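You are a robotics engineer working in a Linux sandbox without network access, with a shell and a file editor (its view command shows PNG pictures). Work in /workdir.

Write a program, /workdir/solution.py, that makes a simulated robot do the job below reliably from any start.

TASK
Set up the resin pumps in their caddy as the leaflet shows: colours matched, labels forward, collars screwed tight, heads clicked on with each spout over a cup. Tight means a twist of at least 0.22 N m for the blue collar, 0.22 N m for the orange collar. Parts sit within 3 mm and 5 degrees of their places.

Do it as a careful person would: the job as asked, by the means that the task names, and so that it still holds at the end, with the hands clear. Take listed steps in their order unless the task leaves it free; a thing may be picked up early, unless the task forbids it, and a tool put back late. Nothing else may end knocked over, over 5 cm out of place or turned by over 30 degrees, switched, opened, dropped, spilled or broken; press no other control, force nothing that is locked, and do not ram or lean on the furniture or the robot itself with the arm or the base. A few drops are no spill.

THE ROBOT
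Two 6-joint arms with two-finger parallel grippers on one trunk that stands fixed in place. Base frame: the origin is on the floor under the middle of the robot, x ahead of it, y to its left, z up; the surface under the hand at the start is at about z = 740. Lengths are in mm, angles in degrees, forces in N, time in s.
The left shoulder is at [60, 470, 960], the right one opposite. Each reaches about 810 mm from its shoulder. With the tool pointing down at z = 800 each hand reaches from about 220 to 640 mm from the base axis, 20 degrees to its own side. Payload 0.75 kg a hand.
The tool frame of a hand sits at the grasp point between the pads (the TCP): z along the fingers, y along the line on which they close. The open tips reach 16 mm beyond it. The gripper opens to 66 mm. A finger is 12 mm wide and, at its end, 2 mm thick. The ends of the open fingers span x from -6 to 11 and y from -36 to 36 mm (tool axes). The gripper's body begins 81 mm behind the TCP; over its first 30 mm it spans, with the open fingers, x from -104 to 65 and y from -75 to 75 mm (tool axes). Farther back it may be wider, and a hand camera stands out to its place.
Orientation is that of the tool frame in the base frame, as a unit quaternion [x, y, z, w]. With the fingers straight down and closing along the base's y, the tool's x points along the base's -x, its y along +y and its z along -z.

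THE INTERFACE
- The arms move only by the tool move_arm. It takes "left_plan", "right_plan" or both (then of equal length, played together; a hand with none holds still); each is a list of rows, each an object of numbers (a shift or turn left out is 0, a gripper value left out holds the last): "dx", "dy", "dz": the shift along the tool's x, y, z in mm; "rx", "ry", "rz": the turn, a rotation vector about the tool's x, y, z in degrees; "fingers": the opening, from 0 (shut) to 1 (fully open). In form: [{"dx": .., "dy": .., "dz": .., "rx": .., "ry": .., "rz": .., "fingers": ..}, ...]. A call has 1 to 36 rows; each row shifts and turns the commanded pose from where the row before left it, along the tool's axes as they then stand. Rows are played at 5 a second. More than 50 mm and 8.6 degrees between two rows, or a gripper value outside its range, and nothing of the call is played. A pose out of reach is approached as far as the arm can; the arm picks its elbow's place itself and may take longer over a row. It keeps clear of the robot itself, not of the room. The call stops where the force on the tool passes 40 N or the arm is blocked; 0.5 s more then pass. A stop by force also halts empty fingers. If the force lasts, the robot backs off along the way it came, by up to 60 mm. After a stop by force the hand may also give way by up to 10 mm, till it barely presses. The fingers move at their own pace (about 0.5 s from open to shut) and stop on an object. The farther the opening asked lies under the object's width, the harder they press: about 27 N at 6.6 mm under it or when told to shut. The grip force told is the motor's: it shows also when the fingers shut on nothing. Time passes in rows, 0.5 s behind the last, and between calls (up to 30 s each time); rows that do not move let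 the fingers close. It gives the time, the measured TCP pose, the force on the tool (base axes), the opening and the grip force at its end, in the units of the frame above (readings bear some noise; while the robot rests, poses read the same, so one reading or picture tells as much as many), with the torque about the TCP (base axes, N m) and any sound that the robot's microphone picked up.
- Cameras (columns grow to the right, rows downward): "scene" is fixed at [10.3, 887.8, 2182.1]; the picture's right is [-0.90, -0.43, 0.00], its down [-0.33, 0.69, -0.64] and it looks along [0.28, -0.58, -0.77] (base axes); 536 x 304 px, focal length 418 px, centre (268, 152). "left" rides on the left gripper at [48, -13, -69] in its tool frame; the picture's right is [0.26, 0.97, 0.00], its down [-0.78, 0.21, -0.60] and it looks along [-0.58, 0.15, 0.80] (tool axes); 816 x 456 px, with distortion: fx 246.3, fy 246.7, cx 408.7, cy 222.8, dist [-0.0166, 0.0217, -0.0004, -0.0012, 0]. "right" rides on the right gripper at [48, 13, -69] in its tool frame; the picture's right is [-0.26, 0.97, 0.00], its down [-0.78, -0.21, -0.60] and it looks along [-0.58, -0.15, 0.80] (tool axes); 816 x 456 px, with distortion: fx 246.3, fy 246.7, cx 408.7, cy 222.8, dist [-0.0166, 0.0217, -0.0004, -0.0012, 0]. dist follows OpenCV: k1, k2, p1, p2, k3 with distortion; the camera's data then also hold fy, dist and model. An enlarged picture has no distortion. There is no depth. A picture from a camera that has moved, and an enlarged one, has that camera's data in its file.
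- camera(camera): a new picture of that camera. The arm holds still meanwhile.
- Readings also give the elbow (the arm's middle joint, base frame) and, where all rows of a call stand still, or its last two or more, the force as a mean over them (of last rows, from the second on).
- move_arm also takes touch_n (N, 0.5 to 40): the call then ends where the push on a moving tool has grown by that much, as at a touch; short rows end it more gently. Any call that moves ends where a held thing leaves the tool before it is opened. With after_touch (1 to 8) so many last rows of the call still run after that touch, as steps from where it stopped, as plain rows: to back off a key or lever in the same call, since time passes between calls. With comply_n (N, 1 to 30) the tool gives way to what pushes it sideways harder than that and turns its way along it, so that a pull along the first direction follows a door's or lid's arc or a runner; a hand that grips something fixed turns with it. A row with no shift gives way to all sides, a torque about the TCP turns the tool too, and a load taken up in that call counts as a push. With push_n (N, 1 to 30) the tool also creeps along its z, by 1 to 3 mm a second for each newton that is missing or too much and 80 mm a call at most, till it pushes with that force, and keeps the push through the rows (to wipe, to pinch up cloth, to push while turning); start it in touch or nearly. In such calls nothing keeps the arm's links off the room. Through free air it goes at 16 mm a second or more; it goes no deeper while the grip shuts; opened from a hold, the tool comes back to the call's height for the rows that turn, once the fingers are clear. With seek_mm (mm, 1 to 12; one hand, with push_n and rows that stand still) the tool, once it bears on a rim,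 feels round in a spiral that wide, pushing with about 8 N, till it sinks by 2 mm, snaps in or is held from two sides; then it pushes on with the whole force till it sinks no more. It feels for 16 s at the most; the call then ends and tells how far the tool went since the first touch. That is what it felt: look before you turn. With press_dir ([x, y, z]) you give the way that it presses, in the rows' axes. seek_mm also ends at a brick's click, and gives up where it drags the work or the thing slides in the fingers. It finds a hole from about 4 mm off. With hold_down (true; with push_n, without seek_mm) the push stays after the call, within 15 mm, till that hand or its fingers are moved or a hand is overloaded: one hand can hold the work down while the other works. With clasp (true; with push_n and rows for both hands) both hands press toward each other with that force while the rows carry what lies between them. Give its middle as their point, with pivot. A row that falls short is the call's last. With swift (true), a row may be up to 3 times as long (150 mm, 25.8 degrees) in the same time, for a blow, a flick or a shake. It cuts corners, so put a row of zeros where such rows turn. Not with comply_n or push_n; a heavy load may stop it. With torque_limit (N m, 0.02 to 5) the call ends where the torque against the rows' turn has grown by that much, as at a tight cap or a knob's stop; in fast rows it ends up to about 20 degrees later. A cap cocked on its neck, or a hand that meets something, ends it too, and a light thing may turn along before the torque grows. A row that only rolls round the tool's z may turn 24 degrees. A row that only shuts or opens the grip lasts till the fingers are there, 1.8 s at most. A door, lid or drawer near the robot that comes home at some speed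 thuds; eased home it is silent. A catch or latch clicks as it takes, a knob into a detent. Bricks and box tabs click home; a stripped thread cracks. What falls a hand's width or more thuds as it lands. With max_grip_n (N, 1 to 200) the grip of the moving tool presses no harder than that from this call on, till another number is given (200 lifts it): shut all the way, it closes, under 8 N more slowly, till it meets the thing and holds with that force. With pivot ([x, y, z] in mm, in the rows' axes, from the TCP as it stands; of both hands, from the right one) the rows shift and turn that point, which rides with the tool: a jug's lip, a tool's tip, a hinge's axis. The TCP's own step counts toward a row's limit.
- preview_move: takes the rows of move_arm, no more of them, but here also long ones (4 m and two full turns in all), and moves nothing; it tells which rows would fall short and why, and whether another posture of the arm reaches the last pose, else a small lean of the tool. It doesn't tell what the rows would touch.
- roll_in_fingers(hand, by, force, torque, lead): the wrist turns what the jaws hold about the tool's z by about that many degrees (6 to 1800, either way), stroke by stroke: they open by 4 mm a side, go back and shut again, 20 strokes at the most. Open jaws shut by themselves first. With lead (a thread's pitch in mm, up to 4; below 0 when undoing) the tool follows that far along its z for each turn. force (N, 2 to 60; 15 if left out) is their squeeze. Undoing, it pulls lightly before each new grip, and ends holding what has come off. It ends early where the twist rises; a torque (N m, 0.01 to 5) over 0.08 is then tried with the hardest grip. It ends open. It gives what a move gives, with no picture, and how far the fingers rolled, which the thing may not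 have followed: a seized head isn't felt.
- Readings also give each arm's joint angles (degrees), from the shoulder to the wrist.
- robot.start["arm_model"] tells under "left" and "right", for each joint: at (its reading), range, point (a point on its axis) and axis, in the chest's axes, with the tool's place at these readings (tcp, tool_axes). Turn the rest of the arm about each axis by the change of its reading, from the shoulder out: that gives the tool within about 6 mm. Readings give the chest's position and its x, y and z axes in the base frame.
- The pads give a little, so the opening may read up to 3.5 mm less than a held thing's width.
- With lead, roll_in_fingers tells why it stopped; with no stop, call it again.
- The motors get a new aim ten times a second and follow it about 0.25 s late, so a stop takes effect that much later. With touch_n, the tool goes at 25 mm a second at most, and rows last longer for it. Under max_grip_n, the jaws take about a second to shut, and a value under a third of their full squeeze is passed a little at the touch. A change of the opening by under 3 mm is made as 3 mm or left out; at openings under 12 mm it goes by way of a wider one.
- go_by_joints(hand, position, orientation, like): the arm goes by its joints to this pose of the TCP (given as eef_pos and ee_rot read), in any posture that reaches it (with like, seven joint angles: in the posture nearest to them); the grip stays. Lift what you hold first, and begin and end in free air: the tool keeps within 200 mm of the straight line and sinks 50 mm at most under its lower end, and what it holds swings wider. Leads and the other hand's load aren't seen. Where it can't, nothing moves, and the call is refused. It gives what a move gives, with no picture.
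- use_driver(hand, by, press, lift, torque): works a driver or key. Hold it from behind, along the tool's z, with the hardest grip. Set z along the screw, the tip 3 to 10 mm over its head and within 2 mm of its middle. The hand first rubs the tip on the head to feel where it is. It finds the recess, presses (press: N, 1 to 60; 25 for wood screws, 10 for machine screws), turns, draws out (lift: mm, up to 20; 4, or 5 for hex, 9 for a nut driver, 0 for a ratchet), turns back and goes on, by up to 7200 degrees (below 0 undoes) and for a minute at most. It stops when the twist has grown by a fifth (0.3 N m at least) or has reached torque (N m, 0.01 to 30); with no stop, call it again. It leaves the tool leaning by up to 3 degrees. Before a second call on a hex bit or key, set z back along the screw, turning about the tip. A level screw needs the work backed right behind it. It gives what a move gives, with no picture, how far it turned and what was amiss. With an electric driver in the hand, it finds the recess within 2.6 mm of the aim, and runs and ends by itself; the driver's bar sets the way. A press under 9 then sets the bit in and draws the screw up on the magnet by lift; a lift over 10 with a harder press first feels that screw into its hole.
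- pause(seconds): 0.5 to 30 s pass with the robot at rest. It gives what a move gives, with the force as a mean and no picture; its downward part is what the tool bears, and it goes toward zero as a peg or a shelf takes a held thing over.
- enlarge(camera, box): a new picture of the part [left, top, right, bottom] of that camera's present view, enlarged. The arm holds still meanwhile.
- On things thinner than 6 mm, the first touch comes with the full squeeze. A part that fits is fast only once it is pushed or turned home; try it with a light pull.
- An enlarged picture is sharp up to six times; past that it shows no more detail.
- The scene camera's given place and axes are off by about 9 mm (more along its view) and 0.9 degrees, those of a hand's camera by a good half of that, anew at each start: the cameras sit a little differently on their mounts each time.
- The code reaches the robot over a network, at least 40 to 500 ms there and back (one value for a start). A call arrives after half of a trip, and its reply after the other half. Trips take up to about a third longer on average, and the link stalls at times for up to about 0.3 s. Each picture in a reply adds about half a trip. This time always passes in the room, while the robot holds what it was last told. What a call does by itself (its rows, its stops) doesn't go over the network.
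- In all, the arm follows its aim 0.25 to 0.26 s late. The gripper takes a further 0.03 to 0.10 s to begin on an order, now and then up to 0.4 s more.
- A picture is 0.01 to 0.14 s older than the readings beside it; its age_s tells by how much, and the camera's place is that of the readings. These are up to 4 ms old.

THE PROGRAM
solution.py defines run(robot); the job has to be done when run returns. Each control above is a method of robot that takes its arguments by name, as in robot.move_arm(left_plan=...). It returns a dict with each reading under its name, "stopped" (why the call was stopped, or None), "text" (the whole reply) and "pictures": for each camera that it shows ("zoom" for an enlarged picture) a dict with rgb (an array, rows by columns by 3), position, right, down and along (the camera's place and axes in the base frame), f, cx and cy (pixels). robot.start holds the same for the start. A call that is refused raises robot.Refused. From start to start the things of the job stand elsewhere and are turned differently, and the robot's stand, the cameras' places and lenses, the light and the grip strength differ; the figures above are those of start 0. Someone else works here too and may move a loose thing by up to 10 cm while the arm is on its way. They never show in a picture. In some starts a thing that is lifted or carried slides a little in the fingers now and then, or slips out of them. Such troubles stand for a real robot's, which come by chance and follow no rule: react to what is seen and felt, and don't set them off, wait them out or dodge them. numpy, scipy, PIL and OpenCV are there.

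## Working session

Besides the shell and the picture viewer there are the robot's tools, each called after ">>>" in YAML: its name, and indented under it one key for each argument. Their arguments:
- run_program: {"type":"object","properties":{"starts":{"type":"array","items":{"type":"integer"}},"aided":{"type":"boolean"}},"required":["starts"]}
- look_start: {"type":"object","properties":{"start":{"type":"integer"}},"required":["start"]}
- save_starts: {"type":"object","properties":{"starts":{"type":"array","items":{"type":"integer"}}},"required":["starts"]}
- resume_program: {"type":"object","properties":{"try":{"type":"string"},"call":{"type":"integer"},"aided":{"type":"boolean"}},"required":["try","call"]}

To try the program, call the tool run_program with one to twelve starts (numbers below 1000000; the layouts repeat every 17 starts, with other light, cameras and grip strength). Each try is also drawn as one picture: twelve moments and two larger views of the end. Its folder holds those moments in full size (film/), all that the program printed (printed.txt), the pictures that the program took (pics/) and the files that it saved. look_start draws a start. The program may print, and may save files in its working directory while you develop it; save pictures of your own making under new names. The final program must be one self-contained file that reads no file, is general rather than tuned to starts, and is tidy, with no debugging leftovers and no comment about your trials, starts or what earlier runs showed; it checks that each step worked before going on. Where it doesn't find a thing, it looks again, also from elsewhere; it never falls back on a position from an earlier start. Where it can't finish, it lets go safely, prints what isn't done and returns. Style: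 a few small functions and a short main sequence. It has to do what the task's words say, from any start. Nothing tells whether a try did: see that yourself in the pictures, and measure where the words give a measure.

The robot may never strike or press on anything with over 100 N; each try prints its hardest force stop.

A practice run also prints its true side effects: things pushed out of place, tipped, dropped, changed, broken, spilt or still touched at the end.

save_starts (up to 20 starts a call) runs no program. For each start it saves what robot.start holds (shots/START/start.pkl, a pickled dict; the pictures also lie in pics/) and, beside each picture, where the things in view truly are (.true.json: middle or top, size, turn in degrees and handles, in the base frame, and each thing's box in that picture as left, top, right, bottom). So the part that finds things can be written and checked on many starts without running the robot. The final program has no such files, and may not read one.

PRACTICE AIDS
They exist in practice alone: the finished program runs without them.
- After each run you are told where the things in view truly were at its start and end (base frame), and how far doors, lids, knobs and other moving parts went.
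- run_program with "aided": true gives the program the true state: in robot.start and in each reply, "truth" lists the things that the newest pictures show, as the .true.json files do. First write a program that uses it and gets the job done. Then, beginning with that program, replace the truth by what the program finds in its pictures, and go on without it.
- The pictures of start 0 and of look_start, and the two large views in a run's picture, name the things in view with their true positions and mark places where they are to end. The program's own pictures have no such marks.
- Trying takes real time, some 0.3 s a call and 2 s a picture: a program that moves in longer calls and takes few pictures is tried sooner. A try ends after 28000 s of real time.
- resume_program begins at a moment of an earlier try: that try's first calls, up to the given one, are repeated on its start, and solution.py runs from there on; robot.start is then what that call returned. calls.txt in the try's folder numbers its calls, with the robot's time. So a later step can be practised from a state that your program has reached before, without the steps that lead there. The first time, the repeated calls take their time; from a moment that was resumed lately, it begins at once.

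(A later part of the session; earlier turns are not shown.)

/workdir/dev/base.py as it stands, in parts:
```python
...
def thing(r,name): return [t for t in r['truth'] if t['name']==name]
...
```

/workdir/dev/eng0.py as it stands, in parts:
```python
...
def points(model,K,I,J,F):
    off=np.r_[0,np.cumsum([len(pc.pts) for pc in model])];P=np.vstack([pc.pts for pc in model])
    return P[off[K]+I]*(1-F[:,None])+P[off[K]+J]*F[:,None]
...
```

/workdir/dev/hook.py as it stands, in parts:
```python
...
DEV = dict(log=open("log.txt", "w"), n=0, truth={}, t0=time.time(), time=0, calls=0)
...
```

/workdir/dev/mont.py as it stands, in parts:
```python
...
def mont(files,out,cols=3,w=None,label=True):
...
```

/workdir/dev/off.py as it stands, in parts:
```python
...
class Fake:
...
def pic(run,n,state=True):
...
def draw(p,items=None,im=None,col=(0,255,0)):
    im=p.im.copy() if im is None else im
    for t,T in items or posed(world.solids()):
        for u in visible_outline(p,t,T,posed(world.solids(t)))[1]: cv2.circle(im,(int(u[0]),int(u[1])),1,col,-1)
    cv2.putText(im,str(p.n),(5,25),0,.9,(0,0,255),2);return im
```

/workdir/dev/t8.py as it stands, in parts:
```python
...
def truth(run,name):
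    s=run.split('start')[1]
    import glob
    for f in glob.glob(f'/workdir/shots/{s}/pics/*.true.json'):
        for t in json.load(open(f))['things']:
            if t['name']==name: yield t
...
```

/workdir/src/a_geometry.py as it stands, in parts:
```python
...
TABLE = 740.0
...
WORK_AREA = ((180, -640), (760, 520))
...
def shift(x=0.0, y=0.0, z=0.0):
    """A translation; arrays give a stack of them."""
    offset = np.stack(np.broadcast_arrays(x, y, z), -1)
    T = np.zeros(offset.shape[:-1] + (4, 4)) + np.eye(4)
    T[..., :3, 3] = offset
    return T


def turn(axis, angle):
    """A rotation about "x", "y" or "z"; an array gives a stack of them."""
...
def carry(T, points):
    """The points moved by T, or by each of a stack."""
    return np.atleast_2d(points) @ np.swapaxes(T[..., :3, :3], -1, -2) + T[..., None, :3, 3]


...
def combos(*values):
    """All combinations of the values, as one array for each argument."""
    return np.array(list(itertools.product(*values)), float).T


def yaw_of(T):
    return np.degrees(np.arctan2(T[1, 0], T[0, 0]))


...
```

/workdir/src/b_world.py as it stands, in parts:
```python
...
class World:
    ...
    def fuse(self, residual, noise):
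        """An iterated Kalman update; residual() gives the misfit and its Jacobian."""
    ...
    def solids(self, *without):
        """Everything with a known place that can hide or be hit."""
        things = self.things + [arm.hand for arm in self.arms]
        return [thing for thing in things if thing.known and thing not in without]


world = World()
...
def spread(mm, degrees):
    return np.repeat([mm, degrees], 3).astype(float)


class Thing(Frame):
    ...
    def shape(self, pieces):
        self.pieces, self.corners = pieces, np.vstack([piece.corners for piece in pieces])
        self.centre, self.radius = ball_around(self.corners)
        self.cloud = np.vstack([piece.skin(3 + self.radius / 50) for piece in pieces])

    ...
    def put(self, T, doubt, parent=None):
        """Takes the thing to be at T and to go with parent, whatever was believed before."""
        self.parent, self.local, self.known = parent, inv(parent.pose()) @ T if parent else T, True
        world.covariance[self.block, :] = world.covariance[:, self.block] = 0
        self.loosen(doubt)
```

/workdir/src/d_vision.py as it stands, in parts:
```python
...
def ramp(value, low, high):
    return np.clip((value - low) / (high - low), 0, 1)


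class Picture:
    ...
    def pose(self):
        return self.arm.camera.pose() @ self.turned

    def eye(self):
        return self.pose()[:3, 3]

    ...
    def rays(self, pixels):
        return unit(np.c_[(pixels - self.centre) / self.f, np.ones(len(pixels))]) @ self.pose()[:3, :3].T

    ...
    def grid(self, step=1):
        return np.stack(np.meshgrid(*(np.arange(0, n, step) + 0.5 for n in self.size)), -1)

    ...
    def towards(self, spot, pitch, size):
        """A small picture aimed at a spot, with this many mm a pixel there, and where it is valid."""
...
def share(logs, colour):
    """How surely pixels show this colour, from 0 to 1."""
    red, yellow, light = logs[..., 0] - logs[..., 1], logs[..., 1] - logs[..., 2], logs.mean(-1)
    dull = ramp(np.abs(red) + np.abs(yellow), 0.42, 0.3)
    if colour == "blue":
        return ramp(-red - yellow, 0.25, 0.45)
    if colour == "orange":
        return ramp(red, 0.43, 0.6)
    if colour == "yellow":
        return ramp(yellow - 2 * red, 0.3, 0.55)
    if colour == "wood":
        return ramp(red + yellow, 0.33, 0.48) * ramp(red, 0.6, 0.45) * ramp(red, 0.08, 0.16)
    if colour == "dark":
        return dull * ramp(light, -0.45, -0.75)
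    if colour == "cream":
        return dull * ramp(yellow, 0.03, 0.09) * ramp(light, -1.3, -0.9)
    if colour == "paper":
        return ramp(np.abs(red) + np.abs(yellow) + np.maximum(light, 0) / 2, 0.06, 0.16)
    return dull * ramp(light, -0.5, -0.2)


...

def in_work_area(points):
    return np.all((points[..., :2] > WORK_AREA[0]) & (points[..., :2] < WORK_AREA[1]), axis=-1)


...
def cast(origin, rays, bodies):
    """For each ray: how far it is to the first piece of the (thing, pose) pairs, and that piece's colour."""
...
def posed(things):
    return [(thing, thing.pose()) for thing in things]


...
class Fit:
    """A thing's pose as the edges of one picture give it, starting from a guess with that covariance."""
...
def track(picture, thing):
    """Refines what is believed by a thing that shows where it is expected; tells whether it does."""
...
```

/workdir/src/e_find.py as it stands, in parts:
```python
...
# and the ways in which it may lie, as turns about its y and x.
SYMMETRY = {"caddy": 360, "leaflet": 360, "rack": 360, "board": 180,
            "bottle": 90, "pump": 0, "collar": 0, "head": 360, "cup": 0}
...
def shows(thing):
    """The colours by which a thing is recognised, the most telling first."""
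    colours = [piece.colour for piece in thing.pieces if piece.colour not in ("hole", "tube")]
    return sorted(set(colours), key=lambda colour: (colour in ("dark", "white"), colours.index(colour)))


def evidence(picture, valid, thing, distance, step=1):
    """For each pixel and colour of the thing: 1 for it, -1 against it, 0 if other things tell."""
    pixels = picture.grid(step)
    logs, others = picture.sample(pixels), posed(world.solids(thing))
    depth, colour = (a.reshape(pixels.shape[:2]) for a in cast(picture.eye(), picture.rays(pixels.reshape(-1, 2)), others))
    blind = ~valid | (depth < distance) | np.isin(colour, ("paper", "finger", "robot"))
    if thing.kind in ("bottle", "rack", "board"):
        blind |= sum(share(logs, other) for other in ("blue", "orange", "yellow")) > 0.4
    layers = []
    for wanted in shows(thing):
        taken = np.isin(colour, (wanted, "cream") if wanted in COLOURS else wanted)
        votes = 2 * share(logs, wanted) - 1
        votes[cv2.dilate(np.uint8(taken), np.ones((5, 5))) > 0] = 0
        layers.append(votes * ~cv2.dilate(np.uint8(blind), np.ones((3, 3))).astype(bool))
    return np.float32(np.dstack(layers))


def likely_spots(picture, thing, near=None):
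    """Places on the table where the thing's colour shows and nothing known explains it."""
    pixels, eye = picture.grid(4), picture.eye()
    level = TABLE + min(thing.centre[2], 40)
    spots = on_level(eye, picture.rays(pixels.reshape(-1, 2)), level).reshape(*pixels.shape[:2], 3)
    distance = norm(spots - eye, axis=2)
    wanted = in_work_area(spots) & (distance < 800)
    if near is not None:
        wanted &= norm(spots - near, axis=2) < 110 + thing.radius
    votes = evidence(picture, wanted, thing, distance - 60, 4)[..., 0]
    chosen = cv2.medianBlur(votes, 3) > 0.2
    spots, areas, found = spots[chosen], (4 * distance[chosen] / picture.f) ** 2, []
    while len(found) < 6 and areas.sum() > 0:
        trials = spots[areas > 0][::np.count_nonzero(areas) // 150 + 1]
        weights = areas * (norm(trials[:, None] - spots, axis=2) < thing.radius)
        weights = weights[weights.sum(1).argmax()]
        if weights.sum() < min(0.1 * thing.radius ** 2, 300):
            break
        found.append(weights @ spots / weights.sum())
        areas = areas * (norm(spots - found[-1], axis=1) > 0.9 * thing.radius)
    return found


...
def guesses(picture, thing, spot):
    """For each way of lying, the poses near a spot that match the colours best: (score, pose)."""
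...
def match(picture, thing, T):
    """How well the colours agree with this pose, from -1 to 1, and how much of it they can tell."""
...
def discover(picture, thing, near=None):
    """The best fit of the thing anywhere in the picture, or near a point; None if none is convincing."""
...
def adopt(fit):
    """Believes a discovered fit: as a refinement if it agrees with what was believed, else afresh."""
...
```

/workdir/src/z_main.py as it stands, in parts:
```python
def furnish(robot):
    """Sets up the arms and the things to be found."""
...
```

View /workdir/v/a.png

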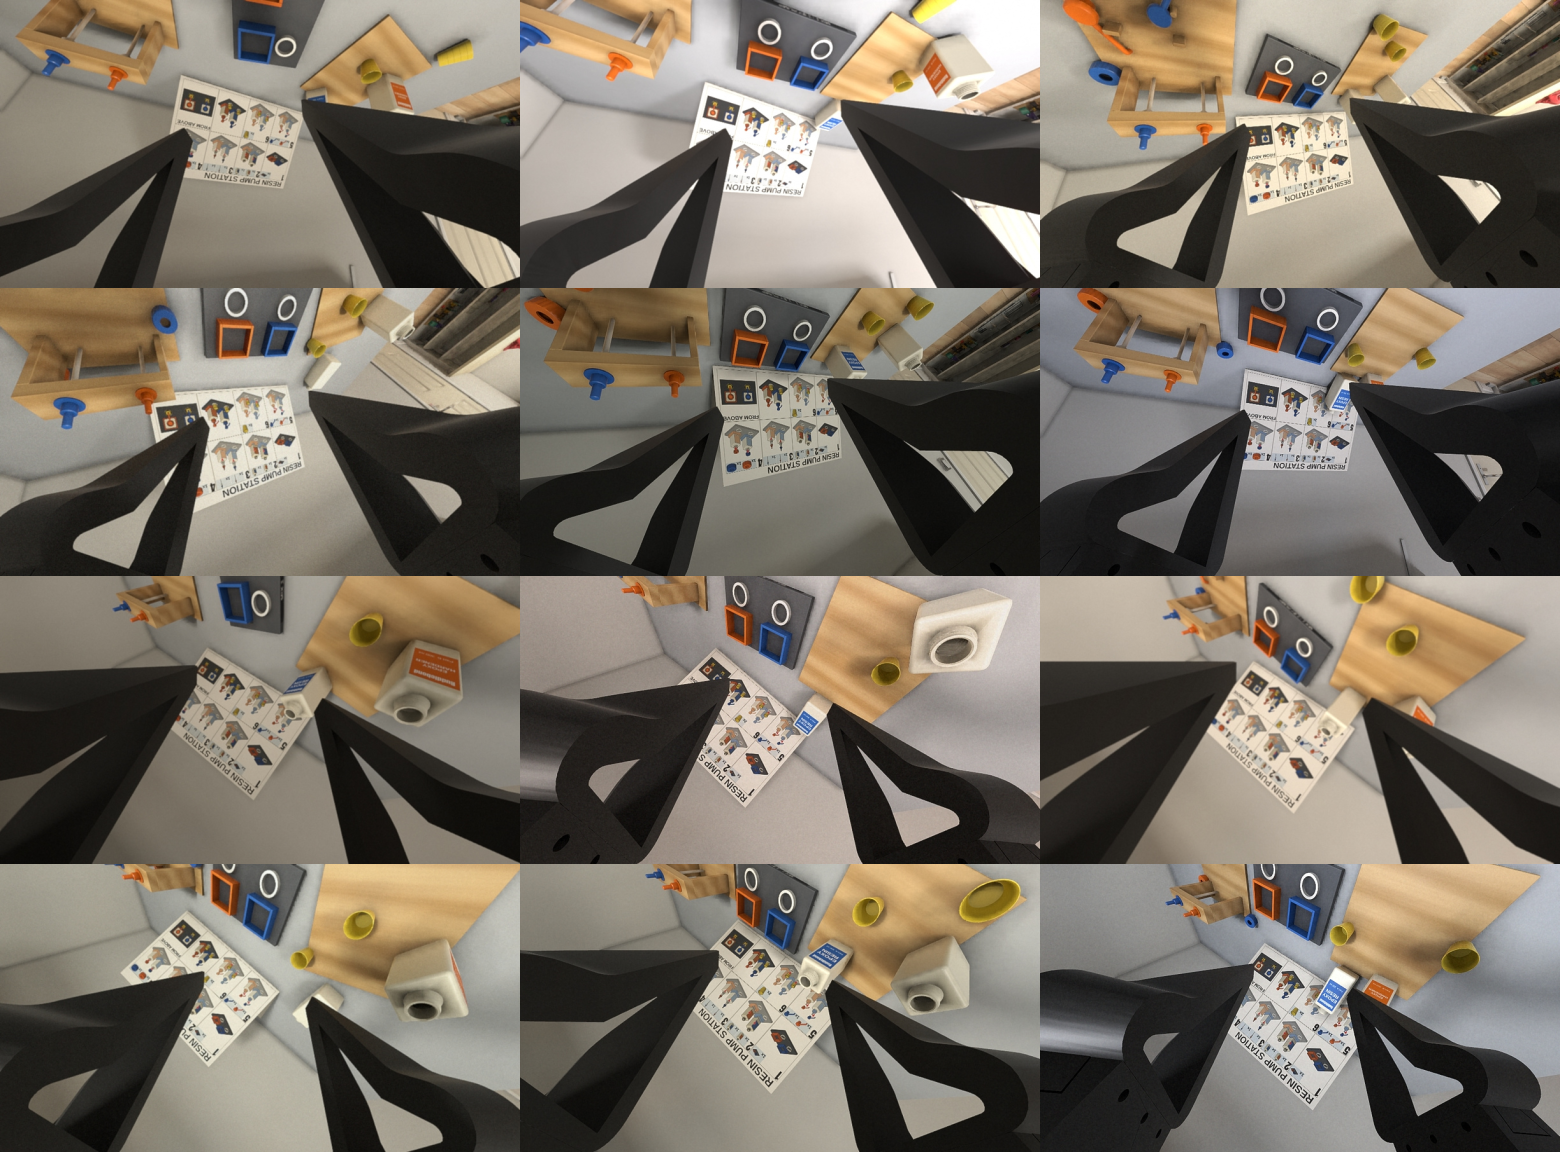

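```bash
cd /workdir; python3 - <<'E'
p='src/d_vision.py';s=open(p).read()
s=s.replace('''        return ramp(np.abs(red) + np.abs(yellow) + np.maximum(light, 0) / 2, 0.06, 0.16)''','''        return ramp(cv2.blur(np.abs(light - cv2.medianBlur(light, 3)), (5, 5)), 0.004, 0.016)''')
s=s.replace('''def in_work_area(points):
    return np.all((points[..., :2] > WORK_AREA[0]) & (points[..., :2] < WORK_AREA[1]), axis=-1)''','''def in_work_area(points, margin=0):
    return np.all((points[..., :2] + margin > WORK_AREA[0]) & (points[..., :2] - margin < WORK_AREA[1]), axis=-1)''')
open(p,'w').write(s)
p='src/e_find.py';s=open(p).read()
s=s.replace('''    level = TABLE + min(thing.centre[2], 40)
''','''    level = TABLE + (thing.centre[2] if thing.kind == "leaflet" else min(thing.centre[2], 40))
''').replace("wanted = in_work_area(spots) & (distance < 800)","wanted = in_work_area(spots, thing.radius / 2) & (distance < 800)")
s=s.replace('''    layers = []
    for wanted in shows(thing):
        taken''','''    if thing.kind == "leaflet":
        blind |= cv2.dilate(np.uint8(colour != ""), np.ones((5, 5))) > 0
    layers = []
    for wanted in shows(thing):
        taken''')
open(p,'w').write(s)
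E
cd dev; cat > u1.py <<'E'
from s1 import *
ims=[]
for s in (17,18,19,22,28,32):
    furnish(Fake())
    p=pic(f'012_start{s}',1,False);DEV['truth']=p.truth;t=world.things[1]
    f=max((Fit(p,p.arm.hand,p.arm.hand.pose()@shift(x,y),np.diag(spread(3,.4)**2)) for x in(-6,0,6) for y in(-6,0,6)),key=lambda f:f.quality)
    world.fuse(f.residual,f.noise)
    for k in(0,2,3):
        f=discover(p,world.things[k])
        if f: adopt(f)
    spots=likely_spots(p,t);print(s,[str(u) for u in world.things if u.known],spots,p.truth['leaflet'][0]['centre'],p.truth['leaflet'][0]['yaw'])
    found=sorted([g for sp in spots for g in guesses(p,t,sp)],key=lambda g:-g[0]);items=[]
    for sc,T in found[:2]:
        doubt=np.diag(spread(2+t.radius/12,3)**2)
        f=Fit(p,t,Fit(p,t,T,doubt).T,doubt/2);items.append((t,f.T))
        print('   ',round(sc,2),T[:3,3],round(yaw_of(T)),'q',round(f.quality,2),'seen',round(f.seen,2),np.round(match(p,t,f.T),2)*100,f.T[:3,3],round(yaw_of(f.T)))
    ims.append(draw(p,items[:1]))
    view,valid=p.towards(spots[0],t.radius/26,104);v=evidence(view,valid,t,norm(spots[0]-p.eye())-30)
    ims[-1][:208,-208:]=cv2.resize(np.uint8(127+127*v[...,0]),(208,208))[...,None]
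mont(ims,'/workdir/v/a.png',3,600)
E
python3 u1.py
```

```text
Traceback (most recent call last):
  File "/workdir/dev/u1.py", line 11, in <module>
    spots=likely_spots(p,t);print(s,[str(u) for u in world.things if u.known],spots,p.truth['leaflet'][0]['centre'],p.truth['leaflet'][0]['yaw'])
                                                                                    ~~~~~~~^^^^^^^^^^^
KeyError: 'leaflet'
```

```bash
cd /workdir/dev; sed -i "s/p.truth\['leaflet'\]\[0\]\['centre'\],p.truth\['leaflet'\]\[0\]\['yaw'\]/[(l['centre'],l['yaw']) for l in pic(f'01[01]_start{s}',14,False).truth['leaflet']]/" u1.py; sed -i "s/    found=sorted/    p=pic(f'012_start{s}',1,False);found=sorted/" u1.py; python3 u1.py
```

```text
17 ['board'] [array([ 619.2, -262.5,  871.5]), array([668.8,  23.4, 871.5]), array([390.9, 135.9, 871.5]), array([ 750.9, -536.8,  871.5]), array([ 433.3, -111.3,  871.5]), array([ 841.9, -156. ,  871.5])] [([830.0, -51.0, 873.0], -90.0)]
    0.63 [830.6 -53.  740. ] -80 q 0.41 seen 0.84 [46. 83.] [865.2 -58.8 741.7] -80
    0.58 [950.   73.1 740. ] -130 q 0.4 seen 1.0 [ 23. 100.] [960.   80.8 728.9] -129
18 ['caddy'] [array([ 607.3, -272.2,  871.5]), array([574.9,  53.9, 871.5]), array([819.5,  -1.8, 871.5]), array([390.6, 272.4, 871.5]), array([ 758.3, -547.9,  871.5])] [([822.0, -73.0, 873.0], -99.0)]
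    0.54 [917.8  60.2 740. ] -130 q 0.48 seen 1.0 [ 26. 100.] [934.   50.8 741. ] -130
    0.49 [818.2 -58.5 740. ] -80 q 0.37 seen 0.81 [43. 77.] [858.1 -72.8 739.5] -83
19 ['caddy', 'rack', 'board'] [array([411.8, 320.1, 871.5]), array([733.9, -61.7, 871.5]), array([ 726.5, -489.4,  871.5]), array([828.9, 177.1, 871.5])] [([863.0, -29.0, 873.0], -89.0)]
    0.54 [986.3 116.1 740. ] -90 q 0.42 seen 0.96 [30. 93.] [960.6 123.1 725.1] -90
    0.51 [1074.    57.5  740. ] 170 q 0.48 seen 1.0 [ 20. 100.] [1074.7   59.9  713. ] 170
22 ['caddy'] [array([ 579.5, -205.9,  871.5]), array([460.2, 284.8, 871.5]), array([681.9,  -2.5, 871.5]), array([429.1,  18. , 871.5]), array([ 701.6, -511. ,  871.5]), array([ 842.5, -190.3,  871.5])] [([795.0, -140.0, 873.0], -95.0)]
    0.61 [904.3  23.4 740. ] -130 q 0.41 seen 1.0 [ 27. 100.] [906.6  29.8 732.6] -130
    0.59 [880.8  -8.9 740. ] -110 q 0.5 seen 1.0 [36. 95.] [902.5 -17.5 726.3] -110
28 ['caddy'] [array([431.1, 253.1, 871.5]), array([ 600.6, -202.3,  871.5]), array([720.4,  24.1, 871.5]), array([ 725.3, -448.4,  871.5]), array([444.8,   5.9, 871.5]), array([ 848.9, -190.2,  871.5])] [([762.0, -18.0, 873.0], -89.0)]
    0.56 [837.3 -13.6 740. ] -90 q 0.46 seen 0.88 [46. 84.] [833.5 -13.9 728.9] -91
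    0.55 [845.4  40.9 740. ] -110 q 0.45 seen 0.81 [36. 80.] [823.5  41.3 717.8] -110
32 ['caddy', 'board'] [array([ 614.1, -245.9,  871.5]), array([727.8,  61.6, 871.5]), array([382.3, 260.5, 871.5]), array([ 727.9, -522.4,  871.5])] [([791.0, 21.0, 873.0], -91.0)]
    0.55 [798.3   6.2 740. ] -90 q 0.74 seen 0.73 [48. 77.] [797.4  16.8 744.2] -93
    0.55 [826.5  91.8 740. ] -110 q 0.46 seen 0.9 [42. 92.] [830.4  86.  735. ] -109
```

View /workdir/v/a.png

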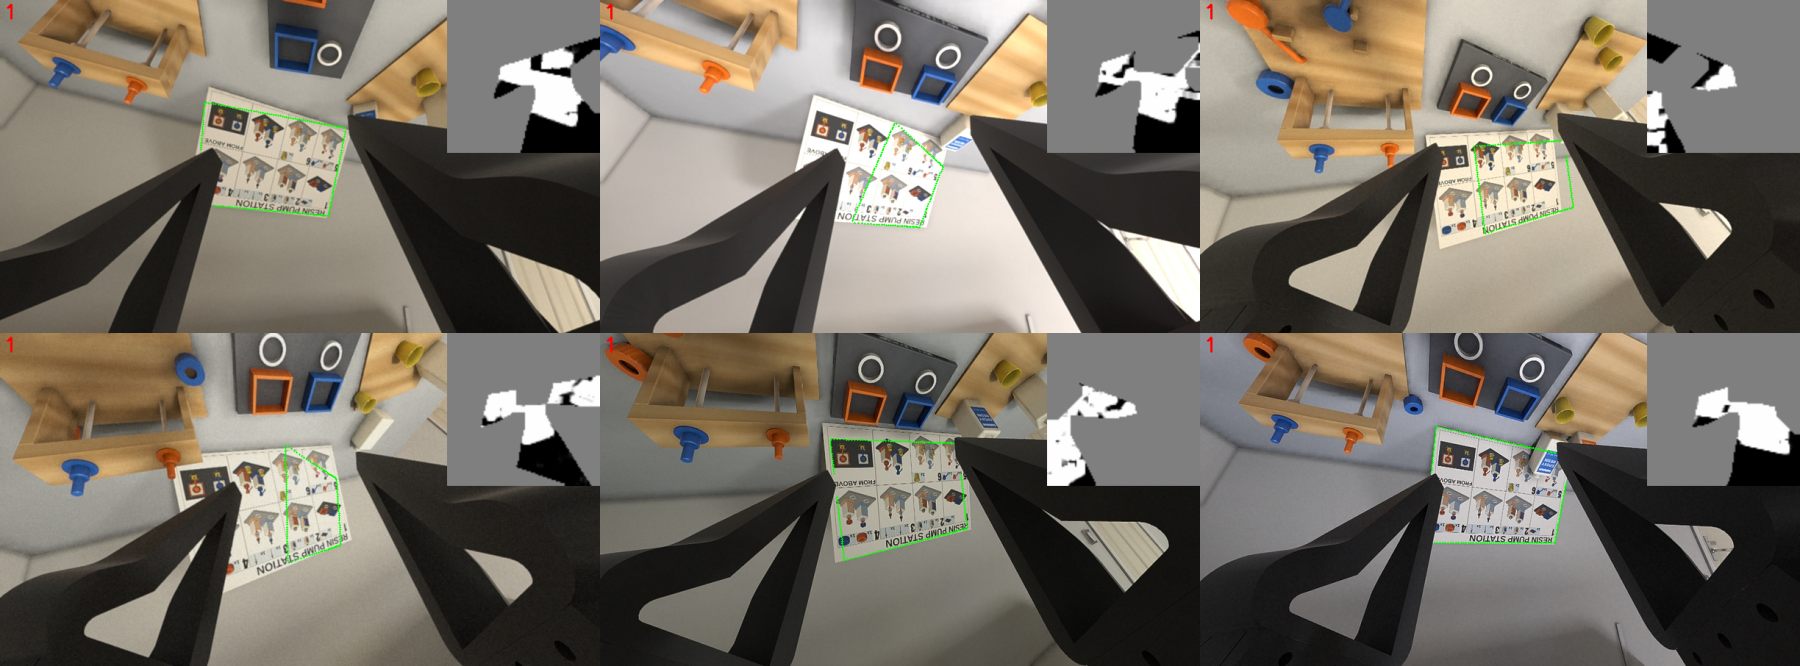

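```bash
cd /workdir; python3 - <<'E'
p='src/d_vision.py';s=open(p).read()
s=s.replace('''    if colour == "paper":
        return ramp(cv2.blur(np.abs(light - cv2.medianBlur(light, 3)), (5, 5)), 0.004, 0.016)
''','')
s=s.replace('''def in_work_area(points, margin=0):
    return np.all((points[..., :2] + margin > WORK_AREA[0]) & (points[..., :2] - margin < WORK_AREA[1]), axis=-1)''','''def in_work_area(points):
    return np.all((points[..., :2] > WORK_AREA[0]) & (points[..., :2] < WORK_AREA[1]), axis=-1)''')
open(p,'w').write(s)
p='src/e_find.py';s=open(p).read()
s=s.replace('''    level = TABLE + (thing.centre[2] if thing.kind == "leaflet" else min(thing.centre[2], 40))
''','''    level = TABLE + min(thing.centre[2], 40)
''').replace("wanted = in_work_area(spots, thing.radius / 2) & (distance < 800)","wanted = in_work_area(spots) & (distance < 800)")
s=s.replace('''    if thing.kind == "leaflet":
        blind |= cv2.dilate(np.uint8(colour != ""), np.ones((5, 5))) > 0
''','').replace('"caddy": 360, "leaflet": 360, ','"caddy": 360, ')
s=s.rstrip()+'''


def busyness(picture):
    """Where a picture shows edges that no known thing explains: from -0.5 to 0.5, and 0 where it cannot tell."""
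    steps = sum(np.abs(cv2.Sobel(picture.logs, -1, *order)).max(2) for order in ((1, 0), (0, 1)))
    pixels = picture.grid(4)
    hit = cast(picture.eye(), picture.rays(pixels.reshape(-1, 2)), posed(world.solids()))[1] != ""
    hit = cv2.dilate(np.uint8(hit).reshape(pixels.shape[:2]), np.ones((3, 3)))
    return np.pad(((ramp(steps, 0.08, 0.3) - 0.5) * (1 - cv2.resize(hit, tuple(picture.size))))[1:-1, 1:-1], 1)


def place_leaflet(leaflet, pictures):
    """Stands the leaflet where its face shows print, its border an edge and its surroundings neither."""
    across, up = combos(np.linspace(-16, 16, 33) / 14, np.linspace(-12, 12, 25) / 10)
    corner, top, side = leaflet.corners[[0, 2, 4]]
    points = corner + np.outer(across + 1, side - corner) / 2 + np.outer(up + 1, top - corner) / 2
    out = np.maximum(np.abs(across), np.abs(up)).round(2)
    weights = np.select([out > 1, out == 1], [-1.2, 2.0], 0.3)
    maps, draw = [busyness(picture) for picture in pictures], np.random.default_rng(0)
    trials = draw.uniform((650, -300, -125), (980, 200, -55), (3000, 3))
    for blur in (6, 4, 2.5, 1.5, 0.8):
        places = carry(shift(*trials.T[:2], TABLE) @ turn("z", trials[:, 2]), points).reshape(-1, 3)
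        score = 0
        for picture, busy in zip(pictures, maps):
            x, y = picture.pixels(places).clip(0, picture.size - 1).astype(int).T
            score += cv2.GaussianBlur(busy, (0, 0), blur)[y, x].reshape(len(trials), -1) @ weights
        best = trials[np.argsort(-score)[:60]]
        trials = np.repeat(best, 20, 0) + draw.normal(size=(1200, 3)) * (2, 2, 0.5) * blur
    leaflet.put(shift(*best[0, :2], TABLE) @ turn("z", best[0, 2]), np.zeros(6))
    return score.max()


'''
open(p,'w').write(s)
E
cd dev; cat > u1.py <<'E'
from s1 import *
ims=[]
for s in (17,18,19,22,28,32):
    L=[(l['centre'],l['yaw']) for l in pic(f'01[01]_start{s}',14,False).truth['leaflet']]
    furnish(Fake());ps=[]
    for n in range(1,11):
        p=pic(f'012_start{s}',n,False);DEV['truth']=p.truth
        if n in(1,6):
            f=max((Fit(p,p.arm.hand,p.arm.hand.pose()@shift(x,y),np.diag(spread(3,.4)**2)) for x in(-6,0,6) for y in(-6,0,6)),key=lambda f:f.quality)
            world.fuse(f.residual,f.noise)
        for t in [world.things[k] for k in (0,2,3)]:
            if t.known: track(p,t)
            else:
                f=discover(p,t)
                if f: adopt(f)
    t=world.things[1];t0=time.time()
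    for n in (1,6):
        p=pic(f'012_start{s}',n,False);T=p.pose();p.pose=lambda T=T:T;t.known=False
        sc=place_leaflet(t,[p]);print(s,n,round(sc),t.pose()[:2,3],round(yaw_of(t.pose())),L,time.time()-t0,[str(u) for u in world.things if u.known])
        ims.append(draw(p))
        if n==1: ims.append(cv2.cvtColor(np.uint8(127+250*busyness(p)),8))
mont(ims[:9]+ims[-3:],'/workdir/v/a.png',3,520)
E
python3 u1.py
```

```text
17 1 176 [826.5 -56.6] -92 [([830.0, -51.0, 873.0], -90.0)] 0.6155774593353271 ['caddy', 'leaflet', 'rack', 'board']
17 6 148 [821.2 -54.2] -90 [([830.0, -51.0, 873.0], -90.0)] 1.2287242412567139 ['caddy', 'leaflet', 'rack', 'board']
18 1 149 [807.  -71.7] -100 [([822.0, -73.0, 873.0], -99.0)] 0.616363525390625 ['caddy', 'leaflet', 'rack', 'board']
18 6 128 [810.8 -68.6] -98 [([822.0, -73.0, 873.0], -99.0)] 1.1927247047424316 ['caddy', 'leaflet', 'rack', 'board']
19 1 158 [855.4 -28.9] -90 [([863.0, -29.0, 873.0], -89.0)] 0.5762944221496582 ['caddy', 'leaflet', 'rack', 'board']
19 6 152 [863.6 -27. ] -90 [([863.0, -29.0, 873.0], -89.0)] 1.1056897640228271 ['caddy', 'leaflet', 'rack', 'board']
22 1 152 [ 787.4 -141.8] -96 [([795.0, -140.0, 873.0], -95.0)] 0.6158914566040039 ['caddy', 'leaflet', 'rack', 'board']
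22 6 154 [ 783.6 -135.7] -93 [([795.0, -140.0, 873.0], -95.0)] 1.1842057704925537 ['caddy', 'leaflet', 'rack', 'board']
28 1 127 [776.4 -23.8] -88 [([762.0, -18.0, 873.0], -89.0)] 0.6225934028625488 ['caddy', 'leaflet', 'board']
28 6 109 [786.4 -28.3] -90 [([762.0, -18.0, 873.0], -89.0)] 1.170015811920166 ['caddy', 'leaflet', 'board']
32 1 148 [787.8  25.8] -92 [([791.0, 21.0, 873.0], -91.0)] 0.5893969535827637 ['caddy', 'leaflet', 'rack', 'board']
32 6 131 [787.   25.4] -92 [([791.0, 21.0, 873.0], -91.0)] 1.1253595352172852 ['caddy', 'leaflet', 'rack', 'board']
```

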